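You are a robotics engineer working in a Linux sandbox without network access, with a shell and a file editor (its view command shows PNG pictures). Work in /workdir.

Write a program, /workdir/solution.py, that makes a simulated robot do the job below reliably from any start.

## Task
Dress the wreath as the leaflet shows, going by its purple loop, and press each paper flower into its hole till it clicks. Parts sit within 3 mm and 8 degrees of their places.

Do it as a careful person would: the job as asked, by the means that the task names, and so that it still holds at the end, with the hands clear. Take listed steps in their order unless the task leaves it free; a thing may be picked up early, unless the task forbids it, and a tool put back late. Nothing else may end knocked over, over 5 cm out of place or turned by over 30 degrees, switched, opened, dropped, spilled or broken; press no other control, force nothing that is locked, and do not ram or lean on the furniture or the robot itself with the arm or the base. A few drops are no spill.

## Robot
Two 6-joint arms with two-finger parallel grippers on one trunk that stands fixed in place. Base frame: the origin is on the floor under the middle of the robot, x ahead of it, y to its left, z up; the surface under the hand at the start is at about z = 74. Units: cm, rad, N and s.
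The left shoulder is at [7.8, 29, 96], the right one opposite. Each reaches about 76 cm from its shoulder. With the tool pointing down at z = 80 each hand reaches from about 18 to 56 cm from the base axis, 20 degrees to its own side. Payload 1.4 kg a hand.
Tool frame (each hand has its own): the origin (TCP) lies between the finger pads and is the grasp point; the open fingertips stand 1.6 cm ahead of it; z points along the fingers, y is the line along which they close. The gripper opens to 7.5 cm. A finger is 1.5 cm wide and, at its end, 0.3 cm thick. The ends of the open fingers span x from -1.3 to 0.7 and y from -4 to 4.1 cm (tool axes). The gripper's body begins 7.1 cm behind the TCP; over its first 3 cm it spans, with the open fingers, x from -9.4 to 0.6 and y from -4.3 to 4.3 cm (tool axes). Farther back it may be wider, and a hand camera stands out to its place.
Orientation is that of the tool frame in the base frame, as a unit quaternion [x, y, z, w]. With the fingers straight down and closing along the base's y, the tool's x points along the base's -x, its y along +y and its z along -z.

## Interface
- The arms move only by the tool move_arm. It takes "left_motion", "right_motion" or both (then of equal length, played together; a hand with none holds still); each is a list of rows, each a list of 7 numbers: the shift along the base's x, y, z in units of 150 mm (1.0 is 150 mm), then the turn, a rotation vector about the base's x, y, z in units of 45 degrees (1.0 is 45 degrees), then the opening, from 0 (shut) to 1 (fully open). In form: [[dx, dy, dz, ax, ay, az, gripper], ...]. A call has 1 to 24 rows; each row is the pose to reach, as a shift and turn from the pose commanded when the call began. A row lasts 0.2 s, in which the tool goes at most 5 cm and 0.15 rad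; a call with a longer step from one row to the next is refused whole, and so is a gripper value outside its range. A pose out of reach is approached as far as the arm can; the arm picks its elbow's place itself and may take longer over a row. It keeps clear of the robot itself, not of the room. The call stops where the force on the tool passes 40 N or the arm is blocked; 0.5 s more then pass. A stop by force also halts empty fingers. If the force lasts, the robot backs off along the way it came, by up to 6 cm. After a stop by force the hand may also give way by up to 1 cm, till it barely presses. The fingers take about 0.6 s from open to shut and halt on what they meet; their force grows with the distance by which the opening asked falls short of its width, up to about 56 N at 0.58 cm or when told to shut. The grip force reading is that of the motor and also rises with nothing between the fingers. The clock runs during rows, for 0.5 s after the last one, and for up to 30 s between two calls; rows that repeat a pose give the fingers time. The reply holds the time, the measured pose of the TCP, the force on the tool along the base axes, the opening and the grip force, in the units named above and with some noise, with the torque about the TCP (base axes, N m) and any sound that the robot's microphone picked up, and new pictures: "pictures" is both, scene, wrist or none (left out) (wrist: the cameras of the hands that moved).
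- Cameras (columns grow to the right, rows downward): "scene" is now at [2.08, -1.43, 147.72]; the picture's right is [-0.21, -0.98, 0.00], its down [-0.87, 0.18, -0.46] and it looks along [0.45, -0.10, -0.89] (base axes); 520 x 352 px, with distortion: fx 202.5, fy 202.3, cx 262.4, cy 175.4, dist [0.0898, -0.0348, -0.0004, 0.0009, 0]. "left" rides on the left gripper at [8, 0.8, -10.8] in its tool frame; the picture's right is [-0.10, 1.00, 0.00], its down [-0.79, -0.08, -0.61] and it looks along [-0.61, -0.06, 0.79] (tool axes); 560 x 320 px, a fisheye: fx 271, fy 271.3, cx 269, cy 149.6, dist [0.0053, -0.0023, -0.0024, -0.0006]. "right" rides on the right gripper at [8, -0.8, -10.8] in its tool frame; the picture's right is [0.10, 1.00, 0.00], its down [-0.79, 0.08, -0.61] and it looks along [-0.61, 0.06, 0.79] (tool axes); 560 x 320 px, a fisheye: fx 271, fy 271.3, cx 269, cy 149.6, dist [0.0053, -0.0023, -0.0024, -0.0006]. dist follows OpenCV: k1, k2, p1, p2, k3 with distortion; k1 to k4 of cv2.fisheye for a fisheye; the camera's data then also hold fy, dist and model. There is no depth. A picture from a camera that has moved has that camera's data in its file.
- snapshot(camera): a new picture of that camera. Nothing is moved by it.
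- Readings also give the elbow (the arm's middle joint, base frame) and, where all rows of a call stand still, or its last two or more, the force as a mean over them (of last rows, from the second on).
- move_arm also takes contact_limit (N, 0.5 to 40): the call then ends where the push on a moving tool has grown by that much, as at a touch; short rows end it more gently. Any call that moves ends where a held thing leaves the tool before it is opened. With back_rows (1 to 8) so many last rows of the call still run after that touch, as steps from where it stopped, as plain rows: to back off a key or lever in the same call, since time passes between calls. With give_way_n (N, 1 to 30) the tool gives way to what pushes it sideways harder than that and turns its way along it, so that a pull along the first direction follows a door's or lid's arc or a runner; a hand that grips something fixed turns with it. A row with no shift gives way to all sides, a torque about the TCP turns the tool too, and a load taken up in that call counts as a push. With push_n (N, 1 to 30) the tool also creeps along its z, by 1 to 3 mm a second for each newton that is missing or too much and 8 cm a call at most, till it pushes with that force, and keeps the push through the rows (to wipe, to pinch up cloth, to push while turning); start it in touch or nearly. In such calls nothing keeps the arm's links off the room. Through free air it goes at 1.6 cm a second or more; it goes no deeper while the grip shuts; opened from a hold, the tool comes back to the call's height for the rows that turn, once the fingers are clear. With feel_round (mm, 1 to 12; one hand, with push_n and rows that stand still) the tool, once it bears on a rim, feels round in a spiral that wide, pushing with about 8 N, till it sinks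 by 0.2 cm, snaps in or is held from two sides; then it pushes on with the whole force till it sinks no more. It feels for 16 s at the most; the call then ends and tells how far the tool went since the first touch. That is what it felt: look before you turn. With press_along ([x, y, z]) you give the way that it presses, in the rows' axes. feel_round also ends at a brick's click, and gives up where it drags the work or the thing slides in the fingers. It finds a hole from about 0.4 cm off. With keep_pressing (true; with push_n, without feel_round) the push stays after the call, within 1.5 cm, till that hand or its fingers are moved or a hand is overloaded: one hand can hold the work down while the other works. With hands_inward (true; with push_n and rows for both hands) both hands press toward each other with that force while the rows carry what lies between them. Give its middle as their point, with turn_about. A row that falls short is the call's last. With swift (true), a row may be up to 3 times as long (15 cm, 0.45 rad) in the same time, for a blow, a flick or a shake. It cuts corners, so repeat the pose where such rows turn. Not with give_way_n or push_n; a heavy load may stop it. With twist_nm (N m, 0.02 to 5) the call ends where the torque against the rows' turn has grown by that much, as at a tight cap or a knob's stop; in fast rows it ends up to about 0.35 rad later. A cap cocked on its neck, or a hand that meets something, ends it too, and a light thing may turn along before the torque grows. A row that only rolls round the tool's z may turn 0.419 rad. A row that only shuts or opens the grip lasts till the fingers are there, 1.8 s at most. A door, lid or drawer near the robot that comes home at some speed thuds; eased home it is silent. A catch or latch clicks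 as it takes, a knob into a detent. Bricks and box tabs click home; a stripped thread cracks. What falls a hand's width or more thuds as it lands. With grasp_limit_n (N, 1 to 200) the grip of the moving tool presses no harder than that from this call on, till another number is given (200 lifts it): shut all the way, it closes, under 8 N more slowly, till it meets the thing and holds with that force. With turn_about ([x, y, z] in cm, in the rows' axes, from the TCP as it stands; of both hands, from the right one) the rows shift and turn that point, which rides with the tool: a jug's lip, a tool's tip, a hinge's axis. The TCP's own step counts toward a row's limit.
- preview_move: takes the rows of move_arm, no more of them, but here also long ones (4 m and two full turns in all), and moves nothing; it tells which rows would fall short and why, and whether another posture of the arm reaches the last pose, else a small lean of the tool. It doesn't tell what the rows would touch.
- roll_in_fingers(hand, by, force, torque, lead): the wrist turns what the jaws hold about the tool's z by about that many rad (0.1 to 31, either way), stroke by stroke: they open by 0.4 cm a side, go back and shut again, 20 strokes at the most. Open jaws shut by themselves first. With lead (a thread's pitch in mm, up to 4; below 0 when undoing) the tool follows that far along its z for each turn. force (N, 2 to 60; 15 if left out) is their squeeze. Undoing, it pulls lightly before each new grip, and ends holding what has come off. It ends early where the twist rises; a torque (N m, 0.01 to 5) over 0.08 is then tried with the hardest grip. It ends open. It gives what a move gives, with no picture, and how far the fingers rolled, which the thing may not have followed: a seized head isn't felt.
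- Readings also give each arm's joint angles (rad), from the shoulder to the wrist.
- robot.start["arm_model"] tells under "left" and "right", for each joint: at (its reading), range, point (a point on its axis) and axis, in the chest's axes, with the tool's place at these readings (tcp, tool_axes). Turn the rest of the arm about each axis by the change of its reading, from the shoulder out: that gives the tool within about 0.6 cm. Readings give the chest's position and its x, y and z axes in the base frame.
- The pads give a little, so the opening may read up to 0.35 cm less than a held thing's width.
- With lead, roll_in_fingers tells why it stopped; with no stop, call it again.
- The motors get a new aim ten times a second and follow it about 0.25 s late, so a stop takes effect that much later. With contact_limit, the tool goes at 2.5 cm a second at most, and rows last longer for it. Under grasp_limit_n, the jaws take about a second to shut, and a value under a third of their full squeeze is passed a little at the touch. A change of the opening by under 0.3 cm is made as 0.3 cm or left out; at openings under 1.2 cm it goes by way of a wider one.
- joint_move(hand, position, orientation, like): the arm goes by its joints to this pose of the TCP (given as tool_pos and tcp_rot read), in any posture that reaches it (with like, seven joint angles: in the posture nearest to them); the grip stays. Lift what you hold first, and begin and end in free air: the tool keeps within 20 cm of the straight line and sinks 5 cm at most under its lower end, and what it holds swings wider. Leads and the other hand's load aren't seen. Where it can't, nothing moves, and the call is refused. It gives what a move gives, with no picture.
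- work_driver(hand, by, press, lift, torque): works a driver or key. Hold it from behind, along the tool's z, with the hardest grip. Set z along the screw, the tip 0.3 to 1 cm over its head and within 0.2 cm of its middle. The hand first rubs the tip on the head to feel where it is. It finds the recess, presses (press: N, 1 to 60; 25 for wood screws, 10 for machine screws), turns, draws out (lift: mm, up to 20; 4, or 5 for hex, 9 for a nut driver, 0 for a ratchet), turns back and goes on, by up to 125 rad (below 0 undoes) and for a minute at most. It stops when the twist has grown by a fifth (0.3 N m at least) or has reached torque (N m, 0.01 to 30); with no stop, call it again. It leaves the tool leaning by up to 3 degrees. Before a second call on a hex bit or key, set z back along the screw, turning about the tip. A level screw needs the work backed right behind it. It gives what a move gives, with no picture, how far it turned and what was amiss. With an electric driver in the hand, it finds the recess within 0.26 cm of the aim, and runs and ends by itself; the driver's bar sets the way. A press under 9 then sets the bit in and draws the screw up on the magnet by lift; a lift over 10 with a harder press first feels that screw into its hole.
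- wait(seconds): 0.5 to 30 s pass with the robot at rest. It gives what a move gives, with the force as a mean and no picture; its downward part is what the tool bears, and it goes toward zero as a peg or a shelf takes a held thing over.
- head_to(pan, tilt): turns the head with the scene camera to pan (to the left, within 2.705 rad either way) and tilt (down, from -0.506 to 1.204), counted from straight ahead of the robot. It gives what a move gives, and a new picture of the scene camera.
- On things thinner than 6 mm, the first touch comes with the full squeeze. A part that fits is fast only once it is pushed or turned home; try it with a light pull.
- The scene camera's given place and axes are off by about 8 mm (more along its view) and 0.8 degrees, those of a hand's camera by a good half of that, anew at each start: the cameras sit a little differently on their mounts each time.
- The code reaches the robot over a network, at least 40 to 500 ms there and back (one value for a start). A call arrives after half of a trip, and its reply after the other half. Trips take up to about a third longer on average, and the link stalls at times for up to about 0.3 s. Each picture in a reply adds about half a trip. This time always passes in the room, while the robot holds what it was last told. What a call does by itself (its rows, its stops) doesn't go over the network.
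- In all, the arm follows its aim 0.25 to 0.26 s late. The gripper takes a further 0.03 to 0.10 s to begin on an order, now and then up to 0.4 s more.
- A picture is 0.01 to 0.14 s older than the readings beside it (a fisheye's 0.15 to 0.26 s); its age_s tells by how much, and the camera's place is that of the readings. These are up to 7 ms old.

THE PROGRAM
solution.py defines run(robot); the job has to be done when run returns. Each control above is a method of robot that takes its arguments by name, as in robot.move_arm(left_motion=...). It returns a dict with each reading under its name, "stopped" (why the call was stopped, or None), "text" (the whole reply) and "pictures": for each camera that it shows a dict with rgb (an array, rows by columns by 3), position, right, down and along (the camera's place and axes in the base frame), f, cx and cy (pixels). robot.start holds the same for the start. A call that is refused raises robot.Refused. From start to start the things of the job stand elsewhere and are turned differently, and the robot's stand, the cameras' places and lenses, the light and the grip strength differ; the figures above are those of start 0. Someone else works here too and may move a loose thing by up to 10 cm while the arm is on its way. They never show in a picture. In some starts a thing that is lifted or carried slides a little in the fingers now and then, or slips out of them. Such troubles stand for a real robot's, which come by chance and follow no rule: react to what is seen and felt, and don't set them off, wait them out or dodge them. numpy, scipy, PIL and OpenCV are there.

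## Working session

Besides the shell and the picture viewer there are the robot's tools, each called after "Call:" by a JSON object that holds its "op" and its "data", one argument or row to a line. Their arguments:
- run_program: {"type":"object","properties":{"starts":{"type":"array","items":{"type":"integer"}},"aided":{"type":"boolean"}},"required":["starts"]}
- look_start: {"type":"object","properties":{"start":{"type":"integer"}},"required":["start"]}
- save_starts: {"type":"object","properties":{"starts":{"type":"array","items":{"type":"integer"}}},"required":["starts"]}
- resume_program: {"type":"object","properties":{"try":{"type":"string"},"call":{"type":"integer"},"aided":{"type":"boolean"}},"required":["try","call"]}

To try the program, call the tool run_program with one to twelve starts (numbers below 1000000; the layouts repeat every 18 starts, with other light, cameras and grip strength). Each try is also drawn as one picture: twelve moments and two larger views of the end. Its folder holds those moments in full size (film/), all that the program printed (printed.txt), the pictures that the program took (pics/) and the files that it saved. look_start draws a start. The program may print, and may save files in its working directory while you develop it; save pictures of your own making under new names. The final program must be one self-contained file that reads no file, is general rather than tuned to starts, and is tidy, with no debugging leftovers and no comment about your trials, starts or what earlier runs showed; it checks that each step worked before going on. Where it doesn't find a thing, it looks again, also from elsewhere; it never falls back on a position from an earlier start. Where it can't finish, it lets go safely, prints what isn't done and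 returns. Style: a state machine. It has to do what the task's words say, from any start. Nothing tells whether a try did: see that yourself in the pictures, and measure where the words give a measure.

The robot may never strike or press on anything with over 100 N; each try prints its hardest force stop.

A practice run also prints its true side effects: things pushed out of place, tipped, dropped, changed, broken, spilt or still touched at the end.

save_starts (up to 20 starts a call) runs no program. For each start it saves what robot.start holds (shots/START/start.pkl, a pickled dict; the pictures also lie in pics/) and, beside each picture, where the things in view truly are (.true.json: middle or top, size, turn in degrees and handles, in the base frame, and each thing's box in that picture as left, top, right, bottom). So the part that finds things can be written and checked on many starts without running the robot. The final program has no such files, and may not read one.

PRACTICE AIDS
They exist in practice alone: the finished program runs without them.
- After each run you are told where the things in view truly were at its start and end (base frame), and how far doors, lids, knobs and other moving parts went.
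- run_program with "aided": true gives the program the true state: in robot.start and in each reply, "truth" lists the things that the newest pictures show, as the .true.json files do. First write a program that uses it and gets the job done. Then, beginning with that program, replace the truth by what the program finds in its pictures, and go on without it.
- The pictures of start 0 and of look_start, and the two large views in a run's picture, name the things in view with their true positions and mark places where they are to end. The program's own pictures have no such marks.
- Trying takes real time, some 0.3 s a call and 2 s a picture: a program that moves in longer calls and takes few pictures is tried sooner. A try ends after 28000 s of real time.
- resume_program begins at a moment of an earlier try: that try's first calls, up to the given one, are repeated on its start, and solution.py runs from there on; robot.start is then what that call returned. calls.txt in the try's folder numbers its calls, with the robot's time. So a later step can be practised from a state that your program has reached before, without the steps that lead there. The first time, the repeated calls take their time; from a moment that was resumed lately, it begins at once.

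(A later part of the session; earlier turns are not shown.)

Call:
{"op": "run_program", "data": {
  "starts": [36,37,38,39,40,41,43,44,45,49,50,53],
  "aided": true
}}

```text
start 36: the program ran to its end; ended at 2659 s after 1355 calls; force stops 0; side effects: none; picture: runs/022_start36/film.png
truly, at the start (base frame, cm): leafy wreath ring middle [39.1, -11.9, 75.2], turned -88.0 degrees; peony head middle [55.8, 21.3, 76.5], turned 144.0 degrees; rose head middle [49.1, -53.8, 75.2], turned 94.0 degrees; chrysanthemum head middle [62.0, -38.5, 76.2], turned 137.0 degrees; hydrangea head middle [30.1, 27.7, 76.6], turned -4.0 degrees; rose head middle [23.8, -55.2, 75.2], turned -127.0 degrees; rose head middle [39.2, 27.5, 75.2], turned -9.0 degrees; peony head middle [48.7, -33.1, 76.5], turned -136.0 degrees; chrysanthemum head middle [20.1, 8.4, 76.2], turned -178.0 degrees; rose head middle [33.3, 19.7, 77.1], turned -90.0 degrees; hydrangea head middle [52.2, -47.0, 76.6], turned 178.0 degrees; rose head middle [19.3, -43.3, 75.2], turned -95.0 degrees; chrysanthemum head middle [56.0, 12.2, 76.2], turned -117.0 degrees; peony head middle [32.5, -55.5, 76.5], turned -72.0 degrees; rose head middle [22.4, 22.1, 76.2], turned 170.0 degrees; chrysanthemum head middle [42.6, 8.5, 76.2], turned 31.0 degrees
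truly, at the end (base frame, cm): leafy wreath ring middle [41.4, -9.5, 75.2], turned -80.0 degrees; peony head middle [29.8, -11.6, 77.0], turned 45.0 degrees; rose head middle [47.3, -18.1, 76.8], turned 116.0 degrees; chrysanthemum head middle [51.2, -10.2, 76.7], turned 127.0 degrees; hydrangea head middle [47.9, -2.0, 77.1], turned 21.0 degrees; rose head middle [43.4, -20.2, 76.8], turned -162.0 degrees; rose head middle [44.1, 0.4, 76.8], turned 118.0 degrees; peony head middle [35.4, -0.2, 77.0], turned -155.0 degrees; chrysanthemum head middle [34.7, -18.9, 76.7], turned -45.0 degrees; rose head middle [31.9, -3.1, 76.8], turned -91.0 degrees; hydrangea head middle [38.9, -20.5, 77.1], turned -170.0 degrees; rose head middle [31.4, -15.8, 76.8], turned -107.0 degrees; chrysanthemum head middle [39.7, 1.0, 76.7], turned -174.0 degrees; peony head middle [50.1, -14.5, 77.0], turned 40.0 degrees; rose head middle [50.4, -5.8, 76.8], turned 88.0 degrees; chrysanthemum head middle [29.9, -7.2, 76.7], turned 61.0 degrees
Every flower has clicked into its hole.

start 37: the program ran to its end; ended at 2437 s after 1119 calls; force stops 0; side effects: wreath mum0 on the floor; picture: runs/022_start37/film.png
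truly, at the start (base frame, cm): leafy wreath ring middle [39.6, -2.4, 75.2], turned 88.0 degrees; peony head middle [23.0, 42.2, 76.5], turned -149.0 degrees; rose head middle [33.3, -30.7, 77.1], turned -90.0 degrees; chrysanthemum head middle [20.9, -23.0, 76.2], turned 24.0 degrees; hydrangea head middle [40.1, 43.5, 76.6], turned -96.0 degrees; rose head middle [34.8, -42.3, 75.2], turned -102.0 degrees; rose head middle [37.0, 17.6, 75.2], turned -164.0 degrees; peony head middle [61.7, -36.2, 76.5], turned 16.0 degrees; chrysanthemum head middle [46.3, 19.6, 76.2], turned -4.0 degrees; rose head middle [24.4, 20.5, 75.2], turned 72.0 degrees; hydrangea head middle [44.8, -41.3, 76.6], turned 22.0 degrees; rose head middle [24.7, -36.9, 75.2], turned 45.0 degrees; chrysanthemum head middle [63.1, 37.2, 76.2], turned 177.0 degrees; peony head middle [58.8, -25.9, 76.5], turned 136.0 degrees; rose head middle [33.8, 47.7, 75.2], turned 70.0 degrees; chrysanthemum head middle [55.8, 38.6, 76.2], turned 140.0 degrees
truly, at the end (base frame, cm): leafy wreath ring middle [39.4, -2.4, 75.2], turned 89.0 degrees; peony head middle [51.2, -2.5, 77.0], turned 23.0 degrees; rose head middle [34.9, -11.6, 76.8], turned 12.0 degrees; hydrangea head middle [43.9, 7.9, 77.1], turned -117.0 degrees; rose head middle [29.8, -4.5, 76.8], turned -59.0 degrees; rose head middle [35.1, 7.1, 76.8], turned 55.0 degrees; peony head middle [43.7, -12.7, 77.0], turned 90.0 degrees; chrysanthemum head middle [50.2, -6.8, 76.7], turned 62.0 degrees; rose head middle [39.4, 8.4, 76.8], turned 138.0 degrees; hydrangea head middle [31.6, -8.6, 77.1], turned 149.0 degrees; rose head middle [50.3, 1.9, 76.8], turned 137.0 degrees; chrysanthemum head middle [29.9, 0.0, 76.7], turned 116.0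 degrees; peony head middle [31.8, 4.1, 77.0], turned -164.0 degrees; rose head middle [47.6, -10.5, 76.8], turned 175.0 degrees; chrysanthemum head middle [47.7, 5.6, 76.7], turned 90.0 degrees; flower block middle [37.0, 31.0, 75.1], turned -90.0 degrees
Not done: holes [12], counted clockwise from the loop.

start 38: the program ran to its end; ended at 1714 s after 868 calls; force stops 0; side effects: none; picture: runs/022_start38/film.png
truly, at the start (base frame, cm): leafy wreath ring middle [45.2, -2.9, 75.2], turned -94.0 degrees; peony head middle [30.9, 22.3, 77.3], turned -90.0 degrees; rose head middle [56.6, -33.6, 76.2], turned 16.0 degrees; chrysanthemum head middle [72.7, -38.3, 76.2], turned -4.0 degrees; hydrangea head middle [62.2, 18.9, 76.6], turned -176.0 degrees; rose head middle [37.2, -41.2, 76.3], turned -101.0 degrees; rose head middle [38.3, 22.3, 77.1], turned -90.0 degrees; peony head middle [24.3, -32.1, 76.5], turned 175.0 degrees; chrysanthemum head middle [33.9, 41.2, 76.2], turned -122.0 degrees; rose head middle [25.2, 21.8, 75.2], turned -25.0 degrees; hydrangea head middle [28.9, -44.1, 76.6], turned -86.0 degrees; rose head middle [36.1, -24.0, 75.2], turned 35.0 degrees; chrysanthemum head middle [65.5, 25.3, 76.2], turned -170.0 degrees; peony head middle [49.4, -43.7, 76.5], turned 33.0 degrees; rose head middle [55.3, 35.6, 75.2], turned -11.0 degrees; chrysanthemum head middle [53.0, 42.3, 76.2], turned 85.0 degrees
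truly, at the end (base frame, cm): leafy wreath ring middle [47.8, -2.4, 75.2], turned -92.0 degrees; peony head middle [43.7, 7.9, 77.0], turned -27.0 degrees; rose head middle [52.4, 6.7, 76.8], turned 108.0 degrees; chrysanthemum head middle [48.2, 8.2, 76.7], turned 90.0 degrees; hydrangea head middle [55.7, 3.6, 77.1], turned -174.0 degrees; rose head middle [47.5, -13.2, 76.8], turned -143.0 degrees; rose head middle [51.9, -12.0, 76.8], turned -92.0 degrees; peony head middle [35.9, -2.1, 77.0], turned -38.0 degrees; chrysanthemum head middle [57.2, -5.0, 76.7], turned 102.0 degrees; rose head middle [39.8, 5.8, 76.8], turned -180.0 degrees; hydrangea head middle [43.1, -12.6, 77.1], turned 48.0 degrees; rose head middle [36.7, -6.6, 76.8], turned -54.0 degrees; chrysanthemum head middle [37.0, 2.2, 76.7], turned 111.0 degrees; peony head middle [55.3, -9.1, 77.0], turned 60.0 degrees; rose head middle [57.4, -0.5, 76.8], turned 155.0 degrees; chrysanthemum head middle [39.3, -10.3, 76.7], turned 102.0 degrees
Every flower has clicked into its hole.

start 39: the program ran to its end; ended at 2941 s after 1277 calls; force stops 1, the hardest at 40 N; side effects: none; picture: runs/022_start39/film.png
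truly, at the start (base frame, cm): leafy wreath ring middle [43.5, 7.1, 75.2], turned -90.0 degrees; peony head middle [25.5, 29.3, 76.5], turned 165.0 degrees; rose head middle [27.4, -33.6, 75.2], turned 96.0 degrees; chrysanthemum head middle [51.0, -32.5, 76.2], turned -129.0 degrees; hydrangea head middle [40.2, 52.8, 76.6], turned -50.0 degrees; rose head middle [24.0, -20.7, 76.3], turned -177.0 degrees; rose head middle [34.1, 26.1, 75.2], turned -78.0 degrees; peony head middle [37.6, -12.2, 75.5], turned -60.0 degrees; chrysanthemum head middle [61.1, 28.1, 76.2], turned 28.0 degrees; rose head middle [38.0, 45.3, 75.2], turned 9.0 degrees; hydrangea head middle [40.1, -28.6, 75.6], turned 180.0 degrees; rose head middle [36.6, -38.4, 75.2], turned 99.0 degrees; chrysanthemum head middle [45.1, 48.6, 76.2], turned 116.0 degrees; peony head middle [61.6, -18.0, 76.5], turned 68.0 degrees; rose head middle [25.7, 40.1, 75.2], turned -119.0 degrees; chrysanthemum head middle [51.7, 23.6, 76.2], turned -29.0 degrees
truly, at the end (base frame, cm): leafy wreath ring middle [43.9, 5.9, 75.2], turned -83.0 degrees; peony head middle [38.3, 15.5, 77.0], turned 62.0 degrees; rose head middle [47.1, 15.6, 76.8], turned 87.0 degrees; chrysanthemum head middle [36.7, -3.2, 76.7], turned 22.0 degrees; hydrangea head middle [50.8, 13.1, 77.1], turned -51.0 degrees; rose head middle [53.1, 9.2, 76.8], turned -80.0 degrees; rose head middle [33.7, 0.1, 76.8], turned -113.0 degrees; peony head middle [32.2, 4.3, 77.0], turned -75.0 degrees; chrysanthemum head middle [42.7, 16.5, 76.7], turned 14.0 degrees; rose head middle [34.7, 12.7, 76.8], turned -59.0 degrees; hydrangea head middle [40.9, -4.9, 77.1], turned -71.0 degrees; rose head middle [49.4, -2.9, 76.8], turned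 -130.0 degrees; chrysanthemum head middle [39.7, 33.6, 77.6], turned 93.0 degrees; peony head middle [52.4, 0.5, 77.0], turned 87.0 degrees; rose head middle [45.4, -4.8, 76.8], turned 163.0 degrees; chrysanthemum head middle [53.7, 4.8, 76.7], turned -95.0 degrees
Not done: holes [9], counted clockwise from the loop.

start 40: the program ran to its end; ended at 1418 s after 768 calls; force stops 0; side effects: none; picture: runs/022_start40/film.png
truly, at the start (base frame, cm): leafy wreath ring middle [43.8, -4.1, 75.2], turned 2.0 degrees; peony head middle [71.8, 22.8, 76.5], turned -41.0 degrees; rose head middle [39.2, -50.2, 75.2], turned -104.0 degrees; chrysanthemum head middle [67.8, -36.9, 76.2], turned 25.0 degrees; hydrangea head middle [58.1, 24.7, 77.4], turned -90.0 degrees; rose head middle [31.3, -41.7, 75.2], turned -4.0 degrees; rose head middle [36.4, 33.9, 75.2], turned 76.0 degrees; peony head middle [29.4, -28.6, 76.5], turned 140.0 degrees; chrysanthemum head middle [30.2, 20.6, 76.2], turned -91.0 degrees; rose head middle [43.3, 24.7, 77.1], turned -90.0 degrees; hydrangea head middle [61.3, -37.3, 76.6], turned -91.0 degrees; rose head middle [66.6, -26.5, 75.2], turned -21.0 degrees; chrysanthemum head middle [54.2, 35.6, 76.2], turned -12.0 degrees; peony head middle [50.2, -52.1, 76.5], turned -138.0 degrees; rose head middle [63.2, 2.4, 75.2], turned -94.0 degrees; chrysanthemum head middle [43.7, 34.1, 76.2], turned -19.0 degrees
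truly, at the end (base frame, cm): leafy wreath ring middle [44.1, -4.1, 75.2], turned 2.0 degrees; peony head middle [44.6, -15.9, 77.0], turned -59.0 degrees; rose head middle [53.4, 0.6, 76.8], turned 151.0 degrees; chrysanthemum head middle [52.5, -12.1, 76.7], turned 77.0 degrees; hydrangea head middle [37.6, 3.4, 77.1], turned 30.0 degrees; rose head middle [36.4, -12.6, 76.8], turned -151.0 degrees; rose head middle [34.7, 0.0, 76.8], turned -121.0 degrees; peony head middle [34.1, -8.8, 77.0], turned -77.0 degrees; chrysanthemum head middle [46.1, 5.5, 76.7], turned -76.0 degrees; rose head middle [41.7, 5.4, 76.8], turned -128.0 degrees; hydrangea head middle [54.6, -8.1, 77.1], turned -27.0 degrees; rose head middle [48.9, -14.8, 76.8], turned -116.0 degrees; chrysanthemum head middle [40.2, -15.1, 76.7], turned 14.0 degrees; peony head middle [50.3, 3.8, 77.0], turned -149.0 degrees; rose head middle [54.9, -3.7, 76.8], turned 154.0 degrees; chrysanthemum head middle [33.5, -4.3, 76.7], turned -53.0 degrees
Every flower has clicked into its hole.

start 41: the program ran to its end; ended at 1894 s after 941 calls; force stops 0; side effects: none; picture: runs/022_start41/film.png
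truly, at the start (base frame, cm): leafy wreath ring middle [43.5, -2.9, 75.2], turned -90.0 degrees; peony head middle [36.1, 17.9, 76.5], turned -20.0 degrees; rose head middle [62.2, -23.1, 75.2], turned 40.0 degrees; chrysanthemum head middle [45.8, -46.4, 76.2], turned 121.0 degrees; hydrangea head middle [48.5, 16.8, 75.6], turned 63.0 degrees; rose head middle [27.3, -27.6, 76.2], turned 161.0 degrees; rose head middle [68.9, 34.1, 75.2], turned 48.0 degrees; peony head middle [28.2, -42.5, 76.5], turned 93.0 degrees; chrysanthemum head middle [60.6, 23.1, 76.2], turned 171.0 degrees; rose head middle [57.4, 40.8, 75.2], turned 1.0 degrees; hydrangea head middle [62.5, -32.0, 76.6], turned 37.0 degrees; rose head middle [46.2, -22.2, 75.2], turned 167.0 degrees; chrysanthemum head middle [34.1, 39.9, 76.2], turned -41.0 degrees; peony head middle [58.2, -44.8, 76.5], turned 88.0 degrees; rose head middle [46.4, 39.5, 75.2], turned -168.0 degrees; chrysanthemum head middle [24.2, 23.0, 76.2], turned 6.0 degrees
truly, at the end (base frame, cm): leafy wreath ring middle [43.6, -2.7, 75.2], turned -89.0 degrees; peony head middle [39.1, 7.4, 77.0], turned 33.0 degrees; rose head middle [48.1, -12.1, 76.8], turned -153.0 degrees; chrysanthemum head middle [35.5, -11.0, 76.7], turned 146.0 degrees; hydrangea head middle [39.4, -13.2, 77.1], turned 137.0 degrees; rose head middle [43.9, -13.6, 76.8], turned -170.0 degrees; rose head middle [47.9, 6.6, 76.8], turned 83.0 degrees; peony head middle [31.8, -3.0, 77.0], turned 147.0 degrees; chrysanthemum head middle [53.2, -4.9, 76.7], turned 125.0 degrees; rose head middle [53.1, -0.5, 76.8], turned -160.0 degrees; hydrangea head middle [51.3, 3.6, 77.1], turned -58.0 degrees; rose head middle [32.8, -7.4, 76.8], turned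 -81.0 degrees; chrysanthemum head middle [32.7, 1.4, 76.7], turned 59.0 degrees; peony head middle [51.4, -9.1, 77.0], turned 89.0 degrees; rose head middle [35.3, 5.1, 76.8], turned -110.0 degrees; chrysanthemum head middle [43.6, 7.9, 76.7], turned 145.0 degrees
Every flower has clicked into its hole.

start 43: the program ran to its end; ended at 2333 s after 1016 calls; force stops 0; side effects: none; picture: runs/022_start43/film.png
truly, at the start (base frame, cm): leafy wreath ring middle [47.6, -17.9, 75.2], turned -86.0 degrees; peony head middle [36.3, 26.0, 76.5], turned 107.0 degrees; rose head middle [56.5, -60.2, 75.2], turned -70.0 degrees; chrysanthemum head middle [40.7, -40.3, 77.0], turned 110.0 degrees; hydrangea head middle [66.8, 12.8, 76.6], turned -57.0 degrees; rose head middle [57.2, -39.5, 76.2], turned 52.0 degrees; rose head middle [47.0, 3.8, 76.2], turned -115.0 degrees; peony head middle [69.5, -46.6, 76.5], turned 5.0 degrees; chrysanthemum head middle [62.2, 3.4, 76.2], turned 116.0 degrees; rose head middle [28.8, 2.5, 75.2], turned -174.0 degrees; hydrangea head middle [40.2, -63.5, 76.6], turned -143.0 degrees; rose head middle [30.7, -46.2, 75.2], turned 118.0 degrees; chrysanthemum head middle [43.7, 20.8, 76.2], turned -179.0 degrees; peony head middle [68.9, -55.4, 76.5], turned 145.0 degrees; rose head middle [30.2, 14.7, 75.2], turned -120.0 degrees; chrysanthemum head middle [52.0, 25.8, 76.2], turned -15.0 degrees
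truly, at the end (base frame, cm): leafy wreath ring middle [46.9, -17.6, 75.2], turned -84.0 degrees; peony head middle [35.2, -19.0, 77.0], turned 98.0 degrees; rose head middle [52.2, -26.6, 76.8], turned -149.0 degrees; chrysanthemum head middle [39.5, -26.6, 76.7], turned 137.0 degrees; hydrangea head middle [43.6, -28.4, 77.1], turned 31.0 degrees; rose head middle [48.1, -28.4, 76.8], turned 172.0 degrees; rose head middle [50.3, -8.0, 76.8], turned 142.0 degrees; peony head middle [41.5, -8.0, 77.0], turned -23.0 degrees; chrysanthemum head middle [35.6, -14.5, 76.7], turned 176.0 degrees; rose head middle [37.9, -10.6, 76.8], turned -95.0 degrees; hydrangea head middle [53.9, -10.6, 77.1], turned -71.0 degrees; rose head middle [36.5, -23.2, 76.8], turned 117.0 degrees; chrysanthemum head middle [56.6, -19.0, 76.7], turned 134.0 degrees; peony head middle [55.2, -23.3, 77.0], turned 150.0 degrees; rose head middle [56.2, -14.5, 76.8], turned 169.0 degrees; chrysanthemum head middle [45.9, -7.1, 76.7], turned -31.0 degrees
Every flower has clicked into its hole.

start 44: the program ran to its end; ended at 2523 s after 1286 calls; force stops 0; side effects: wreath mum3 on the floor; picture: runs/022_start44/film.png
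truly, at the start (base frame, cm): leafy wreath ring middle [49.1, 5.3, 75.2], turned -95.0 degrees; peony head middle [29.4, 29.1, 76.5], turned -92.0 degrees; rose head middle [29.6, -27.3, 75.2], turned -106.0 degrees; chrysanthemum head middle [48.7, -16.0, 76.2], turned 8.0 degrees; hydrangea head middle [51.6, 45.3, 76.6], turned 79.0 degrees; rose head middle [33.6, -37.1, 76.3], turned -89.0 degrees; rose head middle [43.4, 27.0, 77.1], turned -92.0 degrees; peony head middle [43.9, -40.1, 76.5], turned -147.0 degrees; chrysanthemum head middle [58.2, 26.6, 77.0], turned -92.0 degrees; rose head middle [42.0, 37.9, 76.2], turned 51.0 degrees; hydrangea head middle [64.8, -17.4, 76.6], turned 161.0 degrees; rose head middle [55.6, -40.7, 75.2], turned -1.0 degrees; chrysanthemum head middle [75.4, 22.1, 76.2], turned 65.0 degrees; peony head middle [32.9, -16.4, 76.5], turned 158.0 degrees; rose head middle [62.0, 34.8, 76.2], turned -32.0 degrees; chrysanthemum head middle [31.1, 46.7, 76.2], turned 8.0 degrees
truly, at the end (base frame, cm): leafy wreath ring middle [48.2, 5.6, 75.2], turned -95.0 degrees; peony head middle [36.4, 6.5, 77.0], turned -82.0 degrees; rose head middle [37.0, 2.0, 76.8], turned 156.0 degrees; chrysanthemum head middle [57.5, 2.4, 76.7], turned 107.0 degrees; hydrangea head middle [56.4, 11.1, 77.1], turned -119.0 degrees; rose head middle [40.7, 14.2, 76.8], turned -177.0 degrees; rose head middle [53.4, 14.4, 76.8], turned -141.0 degrees; peony head middle [55.3, -1.5, 77.0], turned -137.0 degrees; chrysanthemum head middle [49.2, 16.1, 76.7], turned -111.0 degrees; rose head middle [57.9, 6.9, 76.8], turned -133.0 degrees; hydrangea head middle [42.9, -4.4, 77.1], turned 173.0 degrees; rose head middle [51.7, -4.2, 76.8], turned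 135.0 degrees; chrysanthemum head middle [39.3, -1.8, 76.7], turned -1.0 degrees; peony head middle [44.7, 16.1, 77.0], turned 89.0 degrees; rose head middle [47.4, -5.3, 76.8], turned 37.0 degrees
Not done: holes [9], counted clockwise from the loop.

start 45: the program ran to its end; ended at 2808 s after 1192 calls; force stops 1, the hardest at 40 N; side effects: none; picture: runs/022_start45/film.png
truly, at the start (base frame, cm): leafy wreath ring middle [48.5, -12.9, 75.2], turned -90.0 degrees; peony head middle [30.1, 19.5, 76.5], turned -180.0 degrees; rose head middle [32.4, -33.8, 75.2], turned 73.0 degrees; chrysanthemum head middle [45.8, -54.1, 76.2], turned -163.0 degrees; hydrangea head middle [71.9, 18.0, 76.6], turned -129.0 degrees; rose head middle [29.7, -42.6, 75.2], turned -125.0 degrees; rose head middle [53.3, 5.6, 75.2], turned -106.0 degrees; peony head middle [53.6, -54.1, 76.5], turned 173.0 degrees; chrysanthemum head middle [42.6, 9.1, 76.2], turned -95.0 degrees; rose head middle [64.0, 11.4, 75.2], turned 58.0 degrees; hydrangea head middle [54.9, -37.9, 77.4], turned 120.0 degrees; rose head middle [48.8, -33.5, 75.2], turned 16.0 degrees; chrysanthemum head middle [49.1, 20.0, 77.0], turned -91.0 degrees; peony head middle [36.1, -53.7, 76.5], turned -46.0 degrees; rose head middle [34.4, 31.5, 75.2], turned -1.0 degrees; chrysanthemum head middle [63.7, 30.3, 76.2], turned -97.0 degrees
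truly, at the end (base frame, cm): leafy wreath ring middle [48.7, -13.2, 75.2], turned -90.0 degrees; peony head middle [27.6, 19.2, 75.5], turned 165.0 degrees; rose head middle [32.4, -33.8, 75.2], turned 73.0 degrees; chrysanthemum head middle [40.4, -21.3, 76.7], turned -150.0 degrees; hydrangea head middle [71.9, 18.0, 76.6], turned -129.0 degrees; rose head middle [29.7, -42.6, 75.2], turned -125.0 degrees; rose head middle [51.9, 9.6, 75.2], turned -160.0 degrees; peony head middle [50.9, -59.1, 75.5], turned 164.0 degrees; chrysanthemum head middle [37.8, -8.9, 76.7], turned -51.0 degrees; rose head middle [64.0, 11.4, 75.2], turned 58.0 degrees; hydrangea head middle [54.9, -37.9, 77.4], turned 120.0 degrees; rose head middle [48.8, -33.5, 75.2], turned 16.0 degrees; chrysanthemum head middle [38.9, -0.1, 80.1], turned -100.0 degrees; peony head middle [36.1, -53.7, 76.5], turned -46.0 degrees; rose head middle [34.4, 31.9, 75.2], turned 29.0 degrees; chrysanthemum head middle [63.7, 30.3, 76.2], turned -97.0 degrees
Not done: holes [1, 2, 3, 4, 5, 7, 8, 10, 11, 12, 13, 14, 15], counted clockwise from the loop.

start 49: the program ran to its end; ended at 2259 s after 1079 calls; force stops 0; side effects: none; picture: runs/022_start49/film.png
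truly, at the start (base frame, cm): leafy wreath ring middle [39.7, 7.2, 75.2], turned -90.0 degrees; peony head middle [44.6, 45.0, 76.5], turned 179.0 degrees; rose head middle [43.5, -34.8, 75.2], turned -105.0 degrees; chrysanthemum head middle [20.1, -18.1, 76.2], turned 67.0 degrees; hydrangea head middle [44.8, 34.8, 77.4], turned -99.0 degrees; rose head middle [17.9, -9.5, 75.2], turned -91.0 degrees; rose head middle [53.2, 35.6, 75.2], turned -166.0 degrees; peony head middle [30.4, -33.0, 76.5], turned 76.0 degrees; chrysanthemum head middle [24.8, 18.9, 76.1], turned 121.0 degrees; rose head middle [35.1, 45.7, 75.2], turned 159.0 degrees; hydrangea head middle [48.1, -25.7, 77.4], turned -90.0 degrees; rose head middle [32.0, -14.7, 76.2], turned 132.0 degrees; chrysanthemum head middle [37.5, 35.9, 77.0], turned -99.0 degrees; peony head middle [55.0, -15.8, 76.5], turned 40.0 degrees; rose head middle [22.0, 44.7, 75.2], turned -75.0 degrees; chrysanthemum head middle [62.6, 42.0, 76.2], turned 126.0 degrees
truly, at the end (base frame, cm): leafy wreath ring middle [39.9, 7.3, 75.2], turned -88.0 degrees; peony head middle [35.2, 17.3, 77.0], turned -143.0 degrees; rose head middle [44.5, -2.0, 76.8], turned -128.0 degrees; chrysanthemum head middle [31.9, -1.1, 76.7], turned -36.0 degrees; hydrangea head middle [47.4, 13.8, 77.1], turned 155.0 degrees; rose head middle [17.9, -9.5, 75.2], turned -91.0 degrees; rose head middle [43.9, 16.7, 76.8], turned 112.0 degrees; peony head middle [28.1, 6.8, 77.0], turned -104.0 degrees; chrysanthemum head middle [39.6, 17.9, 76.7], turned 158.0 degrees; rose head middle [40.3, -3.5, 76.8], turned 119.0 degrees; hydrangea head middle [35.8, -3.2, 77.1], turned 109.0 degrees; rose head middle [29.1, 2.4, 76.8],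 turned -144.0 degrees; chrysanthemum head middle [28.8, 11.2, 76.7], turned -161.0 degrees; peony head middle [47.8, 1.1, 77.0], turned 69.0 degrees; rose head middle [31.4, 14.9, 76.8], turned -118.0 degrees; chrysanthemum head middle [49.5, 5.2, 76.7], turned 167.0 degrees
Not done: holes [15], counted clockwise from the loop.

start 50: the program ran to its end; ended at 2839 s after 1166 calls; force stops 2, the hardest at 40 N; side effects: none; picture: runs/022_start50/film.png
truly, at the start (base frame, cm): leafy wreath ring middle [41.6, -3.5, 75.2], turned -89.0 degrees; peony head middle [21.5, 21.5, 76.5], turned 87.0 degrees; rose head middle [59.8, -38.4, 75.2], turned -177.0 degrees; chrysanthemum head middle [20.4, -21.6, 76.2], turned 100.0 degrees; hydrangea head middle [49.8, 36.5, 76.6], turned -52.0 degrees; rose head middle [20.4, -35.7, 76.3], turned 159.0 degrees; rose head middle [28.0, 15.0, 76.3], turned -99.0 degrees; peony head middle [23.2, -46.5, 76.5], turned -65.0 degrees; chrysanthemum head middle [60.6, 25.7, 76.2], turned 53.0 degrees; rose head middle [36.0, 39.3, 75.2], turned -92.0 degrees; hydrangea head middle [57.9, -27.2, 76.6], turned 47.0 degrees; rose head middle [52.8, -47.5, 75.2], turned 79.0 degrees; chrysanthemum head middle [42.7, 37.4, 76.2], turned -2.0 degrees; peony head middle [31.1, -42.1, 76.5], turned 177.0 degrees; rose head middle [29.7, 40.8, 75.2], turned 77.0 degrees; chrysanthemum head middle [47.0, 17.2, 76.2], turned 18.0 degrees
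truly, at the end (base frame, cm): leafy wreath ring middle [41.9, -3.3, 75.2], turned -89.0 degrees; peony head middle [37.4, 6.8, 77.0], turned 67.0 degrees; rose head middle [59.8, -38.4, 75.2], turned -177.0 degrees; chrysanthemum head middle [33.8, -11.6, 76.7], turned -91.0 degrees; hydrangea head middle [52.7, 37.1, 75.6], turned -82.0 degrees; rose head middle [20.4, -35.7, 76.3], turned 159.0 degrees; rose head middle [31.1, -8.0, 76.8], turned -114.0 degrees; peony head middle [30.1, -3.6, 77.0], turned 139.0 degrees; chrysanthemum head middle [51.5, -5.5, 76.7], turned 49.0 degrees; rose head middle [33.5, 4.5, 76.8], turned 72.0 degrees; hydrangea head middle [37.7, -13.8, 77.1], turned -11.0 degrees; rose head middle [52.8, -47.5, 75.2], turned 79.0 degrees; chrysanthemum head middle [30.9, 0.8, 76.7], turned -26.0 degrees; peony head middle [46.5, -52.4, 76.5], turned -47.0 degrees; rose head middle [42.2, -14.2, 76.8], turned 127.0 degrees; chrysanthemum head middle [41.8, 7.3, 76.7], turned 62.0 degrees
Not done: holes [2, 3, 13, 14, 15], counted clockwise from the loop.

start 53: the program ran to its end; ended at 2488 s after 1207 calls; force stops 0; side effects: none; picture: runs/022_start53/film.png
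truly, at the start (base frame, cm): leafy wreath ring middle [43.5, -12.9, 75.2], turned -90.0 degrees; peony head middle [39.0, 32.5, 76.5], turned -31.0 degrees; rose head middle [51.9, -32.0, 75.2], turned 180.0 degrees; chrysanthemum head middle [48.3, -52.9, 76.2], turned -165.0 degrees; hydrangea head middle [47.0, 25.2, 75.6], turned 42.0 degrees; rose head middle [25.7, -31.8, 75.2], turned 93.0 degrees; rose head middle [54.6, 6.2, 75.2], turned -164.0 degrees; peony head middle [35.6, -33.7, 76.5], turned -21.0 degrees; chrysanthemum head middle [24.4, 10.8, 76.2], turned 37.0 degrees; rose head middle [62.8, 5.7, 75.2], turned -62.0 degrees; hydrangea head middle [24.8, -42.4, 76.6], turned 17.0 degrees; rose head middle [66.3, -46.9, 75.2], turned -68.0 degrees; chrysanthemum head middle [48.9, 8.8, 76.2], turned 132.0 degrees; peony head middle [36.2, -55.7, 76.5], turned -27.0 degrees; rose head middle [30.7, 30.9, 75.2], turned 178.0 degrees; chrysanthemum head middle [33.8, 6.4, 76.2], turned -83.0 degrees
truly, at the end (base frame, cm): leafy wreath ring middle [43.4, -12.9, 75.2], turned -88.0 degrees; peony head middle [51.3, -19.1, 77.0], turned 19.0 degrees; rose head middle [32.6, -17.7, 76.8], turned -119.0 degrees; chrysanthemum head middle [32.4, -8.9, 76.7], turned -170.0 degrees; hydrangea head middle [50.9, -6.5, 77.1], turned -65.0 degrees; rose head middle [43.8, -23.7, 76.8], turned -162.0 degrees; rose head middle [48.0, -22.2, 76.8], turned -128.0 degrees; peony head middle [38.8, -2.9, 77.0], turned -69.0 degrees; chrysanthemum head middle [35.4, -21.3, 76.7], turned 26.0 degrees; rose head middle [52.9, -10.5, 76.8], turned -169.0 degrees; hydrangea head middle [39.3, -23.4, 77.1], turned -127.0 degrees; rose head middle [47.5, -3.5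, 76.8], turned -28.0 degrees; chrysanthemum head middle [53.0, -15.0, 76.7], turned -101.0 degrees; peony head middle [31.6, -13.3, 77.0], turned 29.0 degrees; rose head middle [34.9, -5.2, 76.8], turned -137.0 degrees; chrysanthemum head middle [43.2, -2.3, 76.7], turned 21.0 degrees
Every flower has clicked into its hole.
```

```bash
cd /workdir; cat v/sum.py; cat v/n.sh; python3 v/sum.py 022_start45 | sed -E 's/ ghost [a-z]+ \[[^]]*\] (\?|t[0-9]+ az-?[0-9]+) tries [0-9.]+/ g/g' | cut -c1-220 | head -80
```

```text
# compact story of a run: python3 v/sum.py 014_start1 [from to]
import sys,re
for name in sys.argv[1].split(','):
    a,b=(int(sys.argv[2]),int(sys.argv[3])) if len(sys.argv)>3 else (0,99999); out=''
    for l in open(f'/workdir/runs/{name}/notes.txt'):
        m=re.match(r'(\d+): +(.*)',l)
        if not m:
            if 'Error' in l or 'File' in l: out+='\n'+l.strip()
            continue
        i,t=int(m[1]),re.sub(' +',' ',m[2]); w=t.split()
        if not a<=i<=b: continue
        k=w[0]
        if k=='INSPECT': out+=f'\n{i} I {w[3][0]} {w[4]}'
        elif k=='SWEEP': out+=f'\n{i} SWEEP'
        elif k=='locate':
            if w[1]=='False': out+=' NOFIT'
            elif w[2]=='2': out+=' '+re.search(r' t\d+',t)[0].strip()+'/'+w[-1]+'@'+','.join(str(round(float(x))) for x in re.search(r'\[([^]]*)\]',t)[1].split()[:2])
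        elif k=='TAKE': out+=f' T{g}'
        elif k=='grasp': g=w[1][0]+w[3] if 'g' not in dir() or last!='grasp' or float(w[3])<float(g[1:]) else g
        elif k=='CARRY': out+=' C'
        elif k=='hold': out+='('+','.join(re.findall(r'(?:slant|skew) (-?\d+)',t)[-2:])+')'
        elif k=='THREAD': out+=f' TH{w[-3]}'
        elif k=='contact': out+=' '+('+' if w[1]=='IN' else '-')+re.search(r'true z (\S+)',t)[1]
        elif k=='threaded': out+=' ok' if w[1]=='True' else ' NOT'
        elif k=='pressed': out+=f' P{w[1][:2]}:'+re.search(r'true z (\S+)',t)[1]+w[-1]
        elif k=='LAY_DOWN': out+=' LAY'
        elif k=='FIND_WREATH': out+=' FINDW'
        elif k=='!!': out+=' !'+('snap' if 'snap' in t else 'body' if "robot's body" in t else 'blocked' if 'blocked' in t else 'FORCE' if 'passed its limit' in t else 'LEFT' if 'left the tool' in t else t[3:90])
        elif k=='seated' and t.split('boards')[1].count('.')!=6: out+=f' boards{t.split("boards")[1].count(".")//3}'
        elif k in('ghost','BAD','REFUSED'): out+=' '+t[:50]
        elif k=='END': out+='\n'+t
        elif k=='pattern' and w[1]!='True': out+=' WRONG PATTERN'
        last=k
    print('==',name,out)
#!/bin/bash
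# v/n.sh run from to [grep]
awk -F: -v a=$2 -v b=$3 '($1+0>=a && $1+0<=b && $1 ~ /^[0-9]+$/) || $1 !~ /^[0-9]+$/' /workdir/runs/$1/notes.txt | grep -E "${4:-.}" | sed -E 's/ +/ /g; s/\[ /[/g; s/ \]/]/g; s/ cpu [0-9]+//; s/head.lean.side/hls/; s/the commanded pose is now the measured one//; s/hand out of reach, approached as far as the arm can//' | cut -c1-${W:-190}
== 022_start45 
62 I r yellow t0/t0@45,-54 Tr1.54 C(33,1)(34,2) TH5 --0.3 +-0.8 ok !snap P21:-1.4t0
103 I l yellow t0/t0@43,10 Tr2.12 C(31,1)(29,-1) TH8 --0.3 +-1.0 ok !snap P21:-1.4t0
147 I l yellow t0/t0@49,21 Tl2.13 C(31,-6)(31,-4) TH11 C(31,-2)(31,-2) TH11 C(19,4)(20,3) TH11 C(17,-1) LAY
194 I l yellow t52/t52@51,14 Tl4.5 C(33,-2)(34,-5) TH11 C(35,-14)(36,-13) TH11 C(37,-13)(38,-13) TH11 C(41,-15) LAY
244 I l yellow t52/t52@58,19 Tl9.81 C(73,-1) LAY
270 I r yellow t52/t43@44,11 Tr2.85 C(32,4)(24,6) TH11 C(23,6)(23,8) TH11 C(21,8)(22,8) TH11 C(23,4) LAY g
320 I r yellow t71/t60@51,-2
330 I l yellow t52/t60@51,-2 Tl4.93 C(47,3) LAY
357 I l yellow t52/t45@42,8
365 I r yellow t52/t45@42,8 Tr3.1
388 I l yellow t52/t45@42,8 Tr4.09 C(29,20) LAY
414 I l yellow t52/t52@36,21 Tl4.4 C(33,14)(32,7) TH11 C(34,8)(33,11) TH11 C(32,12)(32,8) TH11 C(34,11) LAY
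466 I l yellow t52/t52@45,17 Tl7.26 C(32,-23)(31,-21) TH11 C(34,-23)(36,-25) TH11 C(27,-19)(35,-22) TH11 C(36,-23) LAY
515 I l yellow t52/t56@44,4 Tl4.24 C(33,-3)(36,2) TH11 C(25,2)(35,0) C(35,-1)(36,3) TH11 C(37,3)(36,-2) TH11 C(36,1) LAY
567 I r yellow NOFIT
576 I l yellow t180/t180@42,17 Tl13.12 C(145,-2) LAY
602 I l yellow t114/t105@39,7 Tr9.09 C(88,1) LAY !FORCE
629 I l yellow t180/t180@37,16 Tl13.36 C(-126,0) LAY
652 I l yellow t114/t116@39,7 Tr9.06 C(-58,2) LAY
675 I l yellow t52/t60@44,10 Tl5.0 C(38,0)(38,-2) TH11 C(53,-1) LAY
707 I r yellow t52/t44@38,7 Tr3.16 C(32,4)(23,1) C(23,1)(23,3) TH11 C(23,1)(23,3) TH11 C(15,2)(15,3) TH11 C(16,5) LAY g
768 I r yellow NOFIT
776 I l yellow t52/t43@46,7
784 I r yellow t52/t43@46,6 Tr3.29 C(24,2)(25,5) TH11 C(26,10)(27,10) TH11 C(24,10)(25,10) TH11 C(25,5) LAY
836 I r yellow t52/t60@47,-2 Tr5.0 C(47,-1)(48,-4) TH11 C(49,-5)(48,-3) TH11 C(49,-5)(50,-5) TH11 C(50,-4) LAY
885 I r yellow t70/t58@49,-3 Tr4.81 C(24,5)(25,5) TH11 C(24,-1)(24,0) TH11 C(25,3)(25,3) TH11 C(25,0) LAY
939 I r yellow t52/t55@47,-2 Tr5.06 g
960 I r yellow NOFIT
971 I l yellow t180/t180@45,13 Tl13.51 C(145,-3) LAY
998 I r yellow t114/t101@38,3 Tr9.17 C(-47,1) LAY
1022 I r yellow t72/t64@38,3 Tr4.37 C(25,-14)(27,-15) TH11 C(27,-19) LAY
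1061 I l yellow t180/t180@38,13 Tl13.25 C(144,-2) LAY
1087 I r yellow t114/t101@38,3 Tr9.25 NOFIT
1105 I l yellow t97/t101@37,4 Tr8.51 C(95,2) LAY
1128 I l yellow t180/t180@30,14 Tr13.3 C(144,-3) LAY
1151 I r yellow t77/t82@37,2 Tr3.12 NOFIT
1167 I r yellow t180/t178@38,0 Tr11.69 C(-119,-3) LAY g
END seated 2 clock 2807.9
```

```bash
cd /workdir; W=200 v/n.sh 022_start45 147 245 | head -90
```

```text
147: seated 2 missing 0 ring [47.51 -12.99 0.] boards [46.08 16.18 -0.02 51.22 -40.74 -0.07]
147: INSPECT clock 281.3 left yellow [50.2 20. 76.8] ? tries 0 hole 11
153: fit t 4 [49.24 20.7 77.19] slip [0.04 0.03 0.01] like 0.95
153: locate True 2 yellow [49.2 20.8 77.3] t0 az0 tries 0.25 centre [49.2 20.8 76.8] truth chrys [49.1, 20.0, 77.0] t0
153: PLAN clock 296.7 left yellow [49.2 20.8 77.3] t0 az0 tries 0.25 hole 11
153: grasp left cost 2.13 hls [-1, 32, -8] [7.5 -0.09 0.61] slant 32 skew -8 gap 0.48 18
153: grasp right cost 6.06 hls [47, 44, 0] [6.81 0.02 1.13] slant 44 skew 0 gap 0.27 18
153: TAKE clock 296.7 left yellow [49.2 20.8 77.3] t0 az0 tries 0.25 hole 11
156: fit t 2 [49.26 20.54 77.17] slip [-0.01 -0.06 0.] like 0.89
156: locate True 3 yellow [49.1 20.5 77.3] t0 az0 tries 0.25 centre [49.1 20.5 76.8] truth chrys [49.1, 20.0, 77.0] t0
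156: grasp left cost 2.26 hls [-2, 32, -9] [7.5 -0.08 0.59] slant 32 skew -9 gap 0.49 18
159: fit t 2 [49.29 20.47 77.18] slip [-0. -0.06 0.02] like 0.88
159: locate True 4 yellow [49.1 20.4 77.3] t0 az0 tries 0.25 centre [49.1 20.4 76.8] truth chrys [49.1, 20.0, 77.0] t0
159: lastlook True kin [-0.01 -0.16 -0.06] seen [-0.01 -0.06 0.05] waist [-0.17 -0.3 0.58] clear 1.0 elbow 1.71
161: CARRY clock 323.1 left yellow [49.1 20.4 77.3] t0 az0 tries 0.25 hole 11
162: peg [-0.3 1. 0. -0.5] 0.05 None None t17
162: hold waist [-0.17 -0. 0.58] slant 32 skew -9 tip [1.24 0.44 2.85] -> waist [0.2 0. 0.85] slant 31 skew -6 tip [1.57 0.28 3.16] o 3.65 tilt 2 [46.7 21.3 82.5] truth chrys [46.3, 20.9, 82.8] t17
162: insertion 11 1.13 heading 328 neighbours False False
162: APPROACH clock 323.1 left yellow [49.1 20.4 77.3] t0 az0 tries 0.25 hole 11
165: peg [0.2 7. -0.5 2.] 0.3 None None t16
165: hold waist [0.2 0. 0.85] slant 31 skew -6 tip [1.57 0.28 3.16] -> waist [0.26 -0. 0.95] slant 31 skew -4 tip [1.63 0.17 3.27] o 3.65 tilt 3 [48.8 -2.5 83.6] truth chrys [48.6, -2.8, 84.1] t16
166: stray 0.000 ring off [0.01 -0.09 0.03]
166: THREAD clock 329.9 left yellow [49.1 20.4 77.3] t0 az0 tries 0.25 hole 11
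168: peg [-1.8 7. 0. 2.] 0.2 None None t15
168: eyelet [0. 0. 0.] 0.0
169: CARRY clock 336.1 left yellow [49.1 20.4 77.3] t0 az0 tries 0.25 hole 11
170: peg [1. 6.5 1. 1.5] 0.31 None None t15
170: hold waist [0.21 -0. 0.95] slant 31 skew -2 tip [1.59 0.1 3.27] -> waist [0.23 -0. 1.02] slant 31 skew -2 tip [1.61 0.11 3.33] o 3.65 tilt 2 [49. -2.3 85.6] truth chrys [48.7, -2.6, 86.2] t15
170: insertion 11 0.79 heading 4 neighbours False False
170: APPROACH clock 336.1 left yellow [49.1 20.4 77.3] t0 az0 tries 0.25 hole 11
173: peg [-1.7 6.5 0. 1.5] 0.37 None None t14
173: hold waist [0.23 -0. 1.02] slant 31 skew -2 tip [1.61 0.11 3.33] -> waist [0.18 -0. 1.04] slant 31 skew -2 tip [1.55 0.11 3.36] o 3.65 tilt 0 [48.9 -2.1 83.8] truth chrys [48.5, -2.5, 84.2] t14
174: stray 0.000 ring off [0.01 -0.09 0.03]
174: THREAD clock 340.1 left yellow [49.1 20.4 77.3] t0 az0 tries 0.25 hole 11
176: peg [-1.7 7. 0. 2.] 0.62 waist [0.13 0.04 1.02] slant 19 skew 2 tip [1. -0.06 3.57] tilt 13 t14
176: eyelet [0. 0. 0.] 0.0
177: CARRY clock 346.1 left yellow [49.1 20.4 77.3] t0 az0 tries 0.25 hole 11
178: peg [1.1 -0.3 1. -1.5] 0.28 None None t15
178: hold waist [0.13 0.04 1.02] slant 19 skew 2 tip [1. -0.06 3.57] -> waist [0.03 -0. 1.06] slant 19 skew 4 tip [0.92 -0.17 3.6] o 3.65 tilt 14 [49.5 -2.6 86.2] truth chrys [48.9, -3.0, 86.5] t15
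178: insertion 11 3.89 heading 304 neighbours False False
178: APPROACH clock 346.1 left yellow [49.1 20.4 77.3] t0 az0 tries 0.25 hole 11
181: peg [3. -0.9 1. -3.] 0.38 None None] t4
181: hold waist [0.03 -0. 1.06] slant 19 skew 4 tip [0.92 -0.17 3.6] -> waist [-0.02 -0. 1.04] slant 20 skew 3 tip [0.88 -0.15 3.58] o 3.65 tilt 0 [48.3 -2.6 83.7] truth chrys [47.9, -2.4, 84.1] t4
182: stray 0.000 ring off [0.01 -0.09 0.03]
182: THREAD clock 351.2 left yellow [49.1 20.4 77.3] t0 az0 tries 0.25 hole 11
184: peg [3. -0.9 1.5 -3.] 0.34 waist [0.09 -0. 1.1] slant 17 skew -1 tip [0.88 0.04 3.68] tilt 4] t4
184: eyelet [0. 0. 0.] 0.0
185: CARRY clock 357.8 left yellow [49.1 20.4 77.3] t0 az0 tries 0.25 hole 11
186: peg [0.3 -2.3 0. -3.5] 0.38 None None] t3
186: hold waist [0.09 -0. 1.1] slant 17 skew -1 tip [0.88 0.04 3.68] -> waist [-0.04 -0. 1.02] slant 17 skew -1 tip [0.76 0.04 3.6] o 3.65 tilt 3 [48.6 -3. 84.1] truth chrys [48.0, -2.7, 84.5] t3
186: insertion 11 15.69 heading 336 neighbours False False
186: LAY_DOWN clock 357.8 left yellow [49.1 20.4 77.3] t0 az0 tries 0.25 hole 11
186: lay 2.2 [49.94 14.8 78.1] tilt 50 az 78
191: SURVEY clock 375.5 left yellow [49.9 14.8 78.] t52 az78 tries 1.25 hole 11
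194: seated 2 missing 0 ring [47.43 -13.23 0.] boards [47.51 1.43 -1.17 51.22 -40.75 -0.07]
194: PLAN clock 380.6 left yellow [49.9 14.8 78.] t52 az78 tries 1.25 hole 11
194: grasp left cost 3.15 hls [81, -20, 5] [7.09 0.18 0.44] slant 32 skew 0 gap 0.95 1
194: grasp right cost 9.35 hls [63, 37, -5] [7.5 0.02 0.48] slant 87 skew 9 gap 0.69 0
194: INSPECT clock 380.6 left yellow [49.9 14.8 78.] t52 az78 tries 1.25 hole 11
200: fit t 41 [50.67 14.69 75.41] slip [0.05 -0.05 -0.] like 0.98
200: locate True 2 yellow [50.6 14.5 75.6] t52 az63 tries 1.5 centre [50.4 14.2 75.2] truth chrys [50.3, 13.7, 75.4] t52
200: PLAN clock 396.4 left yellow [50.6 14.5 75.6] t52 az63 tries 1.5 hole 11
200: grasp left cost 4.5 hls [52, -19, -9] [5.93 0.19 0.72] slant 32 skew 3 gap 0.22 1
200: grasp right cost 11.51 hls [43, 36, -3] [5.64 -0.11 0.87] slant 86 skew 13 gap 0.26 7
200: TAKE clock 396.4 left yellow [50.6 14.5 75.6] t52 az63 tries 1.5 hole 11
203: fit t 42 [50.69 14.62 75.37] slip [0.01 -0.02 0.] like 0.95
203: locate True 3 yellow [50.7 14.6 75.6] t52 az64 tries 1.5 centre [50.5 14.2 75.3] truth chrys [50.3, 13.7, 75.4] t52
203: grasp left cost 4.65 hls [47, -18, -10] [6.01 0.12 0.79] slant 32 skew 6 gap 0.21 1
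206: fit t 43 [50.66 14.55 75.34] slip [-0.03 -0.07 -0.02] like 0.95
206: locate True 4 yellow [50.5 14.5 75.6] t52 az63 tries 1.5 centre [50.4 14.1 75.2] truth chrys [50.3, 13.7, 75.4] t52
206: lastlook True kin [0.3 -0.1 0.19] seen [0.15 0. 0.08] waist [0.3 0.02 1.06] clear 1.0 elbow 0.61
209: fit t 45 [50.67 14.53 75.24] slip [-0.04 -0.08 -0.02] like 0.95
209: locate True 4 yellow [50.5 14.4 75.5] t52 az63 tries 1.5 centre [50.3 14.1 75.2] truth chrys [50.3, 13.7, 75.4] t52
209: lastlook True kin [0.03 -0.19 -0.23] seen [0.03 0.01 0.06] waist [-0.09 -0.05 0.62] clear 1.0 elbow 0.63
211: CARRY clock 428.1 left yellow [50.5 14.4 75.5] t52 az63 tries 1.5 hole 11
212: peg [0.8 -0.7 2.5 -1.5] 0.08 None None t52
212: hold waist [-0.09 -0. 0.62] slant 32 skew 6 tip [1.34 -0.28 2.89] -> waist [-0.25 -0. 0.58] slant 33 skew -2 tip [1.22 0.09 2.84] o 3.65 tilt 51 [50.6 15.1 82.6] truth chrys [50.2, 14.6, 83.0] t5
212: insertion 11 5.53 heading 292 neighbours False False
212: APPROACH clock 428.1 left yellow [50.5 14.4 75.5] t52 az63 tries 1.5 hole 11
215: peg [5.5 -1.3 1. -2.] 0.36 None None t12
215: hold waist [-0.25 -0. 0.58] slant 33 skew -2 tip [1.22 0.09 2.84] -> waist [-0.31 -0. 0.58] slant 34 skew -5 tip [1.18 0.25 2.81] o 3.65 tilt 4 [48.6 -2.4 83.6] truth chrys [48.4, -2.4, 83.8] t12
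216: stray 0.001 ring off [-0.07 -0.33 0.03]
216: THREAD clock 436.7 left yellow [50.5 14.4 75.5] t52 az63 tries 1.5 hole 11
218: peg [6. -1.5 1.5 -2.] 0.32 waist [-0.21 -0.06 0.63] slant 34 skew -14 tip [1.27 0.61 2.78] tilt 9] t9
218: eyelet [0. 0. 0.] 0.0
219: CARRY clock 443.2 left yellow [50.5 14.4 75.5] t52 az63 tries 1.5 hole 11
220: hold waist [-0.21 -0.06 0.63] slant 34 skew -14 tip [1.27 0.61 2.78] -> waist [-0.22 -0.03 0.66] slant 35 skew -14 tip [1.26 0.64 2.81] o 3.62 tilt 9 [48.6 -2.9 86.1] truth chrys [48.3, -2.9, 86.
220: insertion 11 9.59 heading 0 neighbours False False
220: APPROACH clock 443.2 left yellow [50.5 14.4 75.5] t52 az63 tries 1.5 hole 11
223: peg [-1.5 -2.1 -1. -2.] 0.39 None None] t2
```

```bash
cd /workdir; for s in 36 37 38 39 40 41 43 44 45 49 50 53; do echo -n "$s: "; grep -h 'eyelet' runs/022_start$s/notes.txt | awk '{printf "%s ", $NF}' | cut -c1-400; echo; done; echo; for s in 36 37 38 39 40 41 43 44 45 49 50 53; do echo -n "$s: "; grep -h 'stray' runs/022_start$s/notes.txt | awk '{printf "%s ", $3}' | sed 's/0\.0/./g' | cut -c1-300; echo; done
```

```text
36: 0.93 0.96 0.96 0.97 0.83 0.83 0.97 0.97 0.98 0.98 0.9 0.89 0.91 0.91 0.87 0.88 0.89 0.84 0.86 0.85 0.84 0.81 0.77 0.71 0.83 0.8 0.94 0.98 0.97 0.9 0.79 0.73 0.97 0.93 0.92 0.95 0.91 0.93 0.25 0.0 0.69 0.98 0.41 0.48 0.5 0.79 0.93 0.9 0.94 0.99 0.96 0.97 

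37: 0.81 0.86 0.73 0.92 0.91 0.94 0.94 0.78 0.79 0.9 0.85 0.88 0.81 0.76 0.82 0.78 

38: 0.91 0.87 0.82 0.88 0.96 0.96 0.97 0.97 0.9 0.96 0.98 0.65 0.92 0.79 0.92 0.91 0.92 0.98 0.97 0.95 

39: 0.96 0.94 0.96 0.9 0.93 0.92 0.87 0.81 0.77 0.91 0.92 0.93 0.97 0.9 0.95 0.96 0.97 0.97 0.97 0.96 0.99 0.96 0.91 0.96 0.94 0.85 0.55 0.5 0.81 0.86 0.88 0.96 0.72 0.76 0.86 

40: 0.88 0.87 0.96 0.95 0.88 0.97 0.92 0.84 0.86 0.85 0.82 0.85 0.86 0.88 0.91 0.88 0.94 0.91 0.96 0.86 0.83 

41: 0.96 0.94 0.91 0.95 0.81 0.91 0.95 0.95 0.98 0.96 0.64 0.58 0.9 0.92 0.87 0.97 0.96 0.94 0.99 0.94 0.93 

43: 0.97 0.88 0.97 0.91 0.95 0.96 0.97 0.59 0.57 0.71 0.7 0.74 0.92 0.94 0.92 0.96 0.97 0.96 0.92 0.9 

44: 0.77 0.85 0.98 0.86 0.62 0.64 0.82 0.75 0.82 0.97 0.93 0.82 0.66 0.76 0.74 0.66 

45: 0.92 0.96 0.95 0.0 0.0 0.0 0.0 0.0 0.0 0.0 0.0 0.0 0.0 0.0 0.0 0.0 0.0 0.0 0.0 0.0 0.0 0.0 0.0 0.0 0.0 0.0 0.0 0.0 0.11 0.0 0.27 0.0 0.0 0.0 0.0 

49: 0.84 0.73 0.66 0.84 0.71 0.92 0.9 0.84 0.8 0.76 0.76 0.84 0.81 0.64 0.92 0.82 0.87 0.74 0.82 0.7 0.66 

50: 0.82 0.86 0.87 0.85 0.77 0.93 0.91 0.92 0.87 0.6 0.53 0.86 

53: 0.82 0.88 0.89 0.94 0.96 0.96 0.96 0.96 0.97 0.96 0.94 0.92 0.92 0.92 0.91 0.74 0.73 0.89 0.84 0.84 0.84 0.84 0.83 0.77 0.76 0.8 0.83 0.77 0.98 0.83 0.91 0.65 0.92 0.87 0.93 0.88 0.81 0.9 0.8 0.93 


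36: .00 .00 .00 .00 .00 .01 .00 .01 .01 .00 .00 .00 .01 .26 .28 .00 .01 .00 .00 .00 .00 .00 .00 .00 .00 

37: .00 .00 .00 .00 .00 .00 .00 .00 .00 .00 .00 .00 .00 .00 

38: .01 .00 .00 .00 .00 .00 .00 .00 .00 .00 .00 .00 .00 .00 .00 .00 .00 .00 

39: .00 .00 .00 .00 .00 .00 .00 .00 .00 .00 .00 .00 .00 .00 .00 .00 .00 .00 .00 .00 

40: .00 .00 .00 .00 .00 .01 .00 .00 .00 .00 .00 .00 .00 .00 .00 

41: .00 .00 .00 .00 .00 .00 .00 .00 .00 .00 .00 .00 .00 .00 .00 .00 .00 

43: .01 .00 .01 .02 .01 .01 .00 .00 .00 .00 .00 .00 .00 .00 .00 

44: .01 .00 .01 .00 .01 .00 .01 .00 .01 .01 .00 .00 .01 .00 .01 .01 

45: .01 .00 .00 .00 .00 .01 .01 .01 .02 .01 .02 .01 .01 .01 .02 .02 .02 .01 .01 .01 .01 .01 .00 .00 .01 .01 .02 .02 .02 .02 .03 .02 .02 .02 .02 .04 

49: .00 .00 .00 .01 .00 .00 .00 .00 .00 .00 .00 .00 .00 .00 .00 

50: .00 .00 .00 .00 .00 .00 .00 .00 .00 .00 

53: .00 .00 .00 .00 .00 .00 .00 .00 .00 .00 .00 .00 .00 .00 .00 .00 .00 .00 .00 .00 .00 .00 
```

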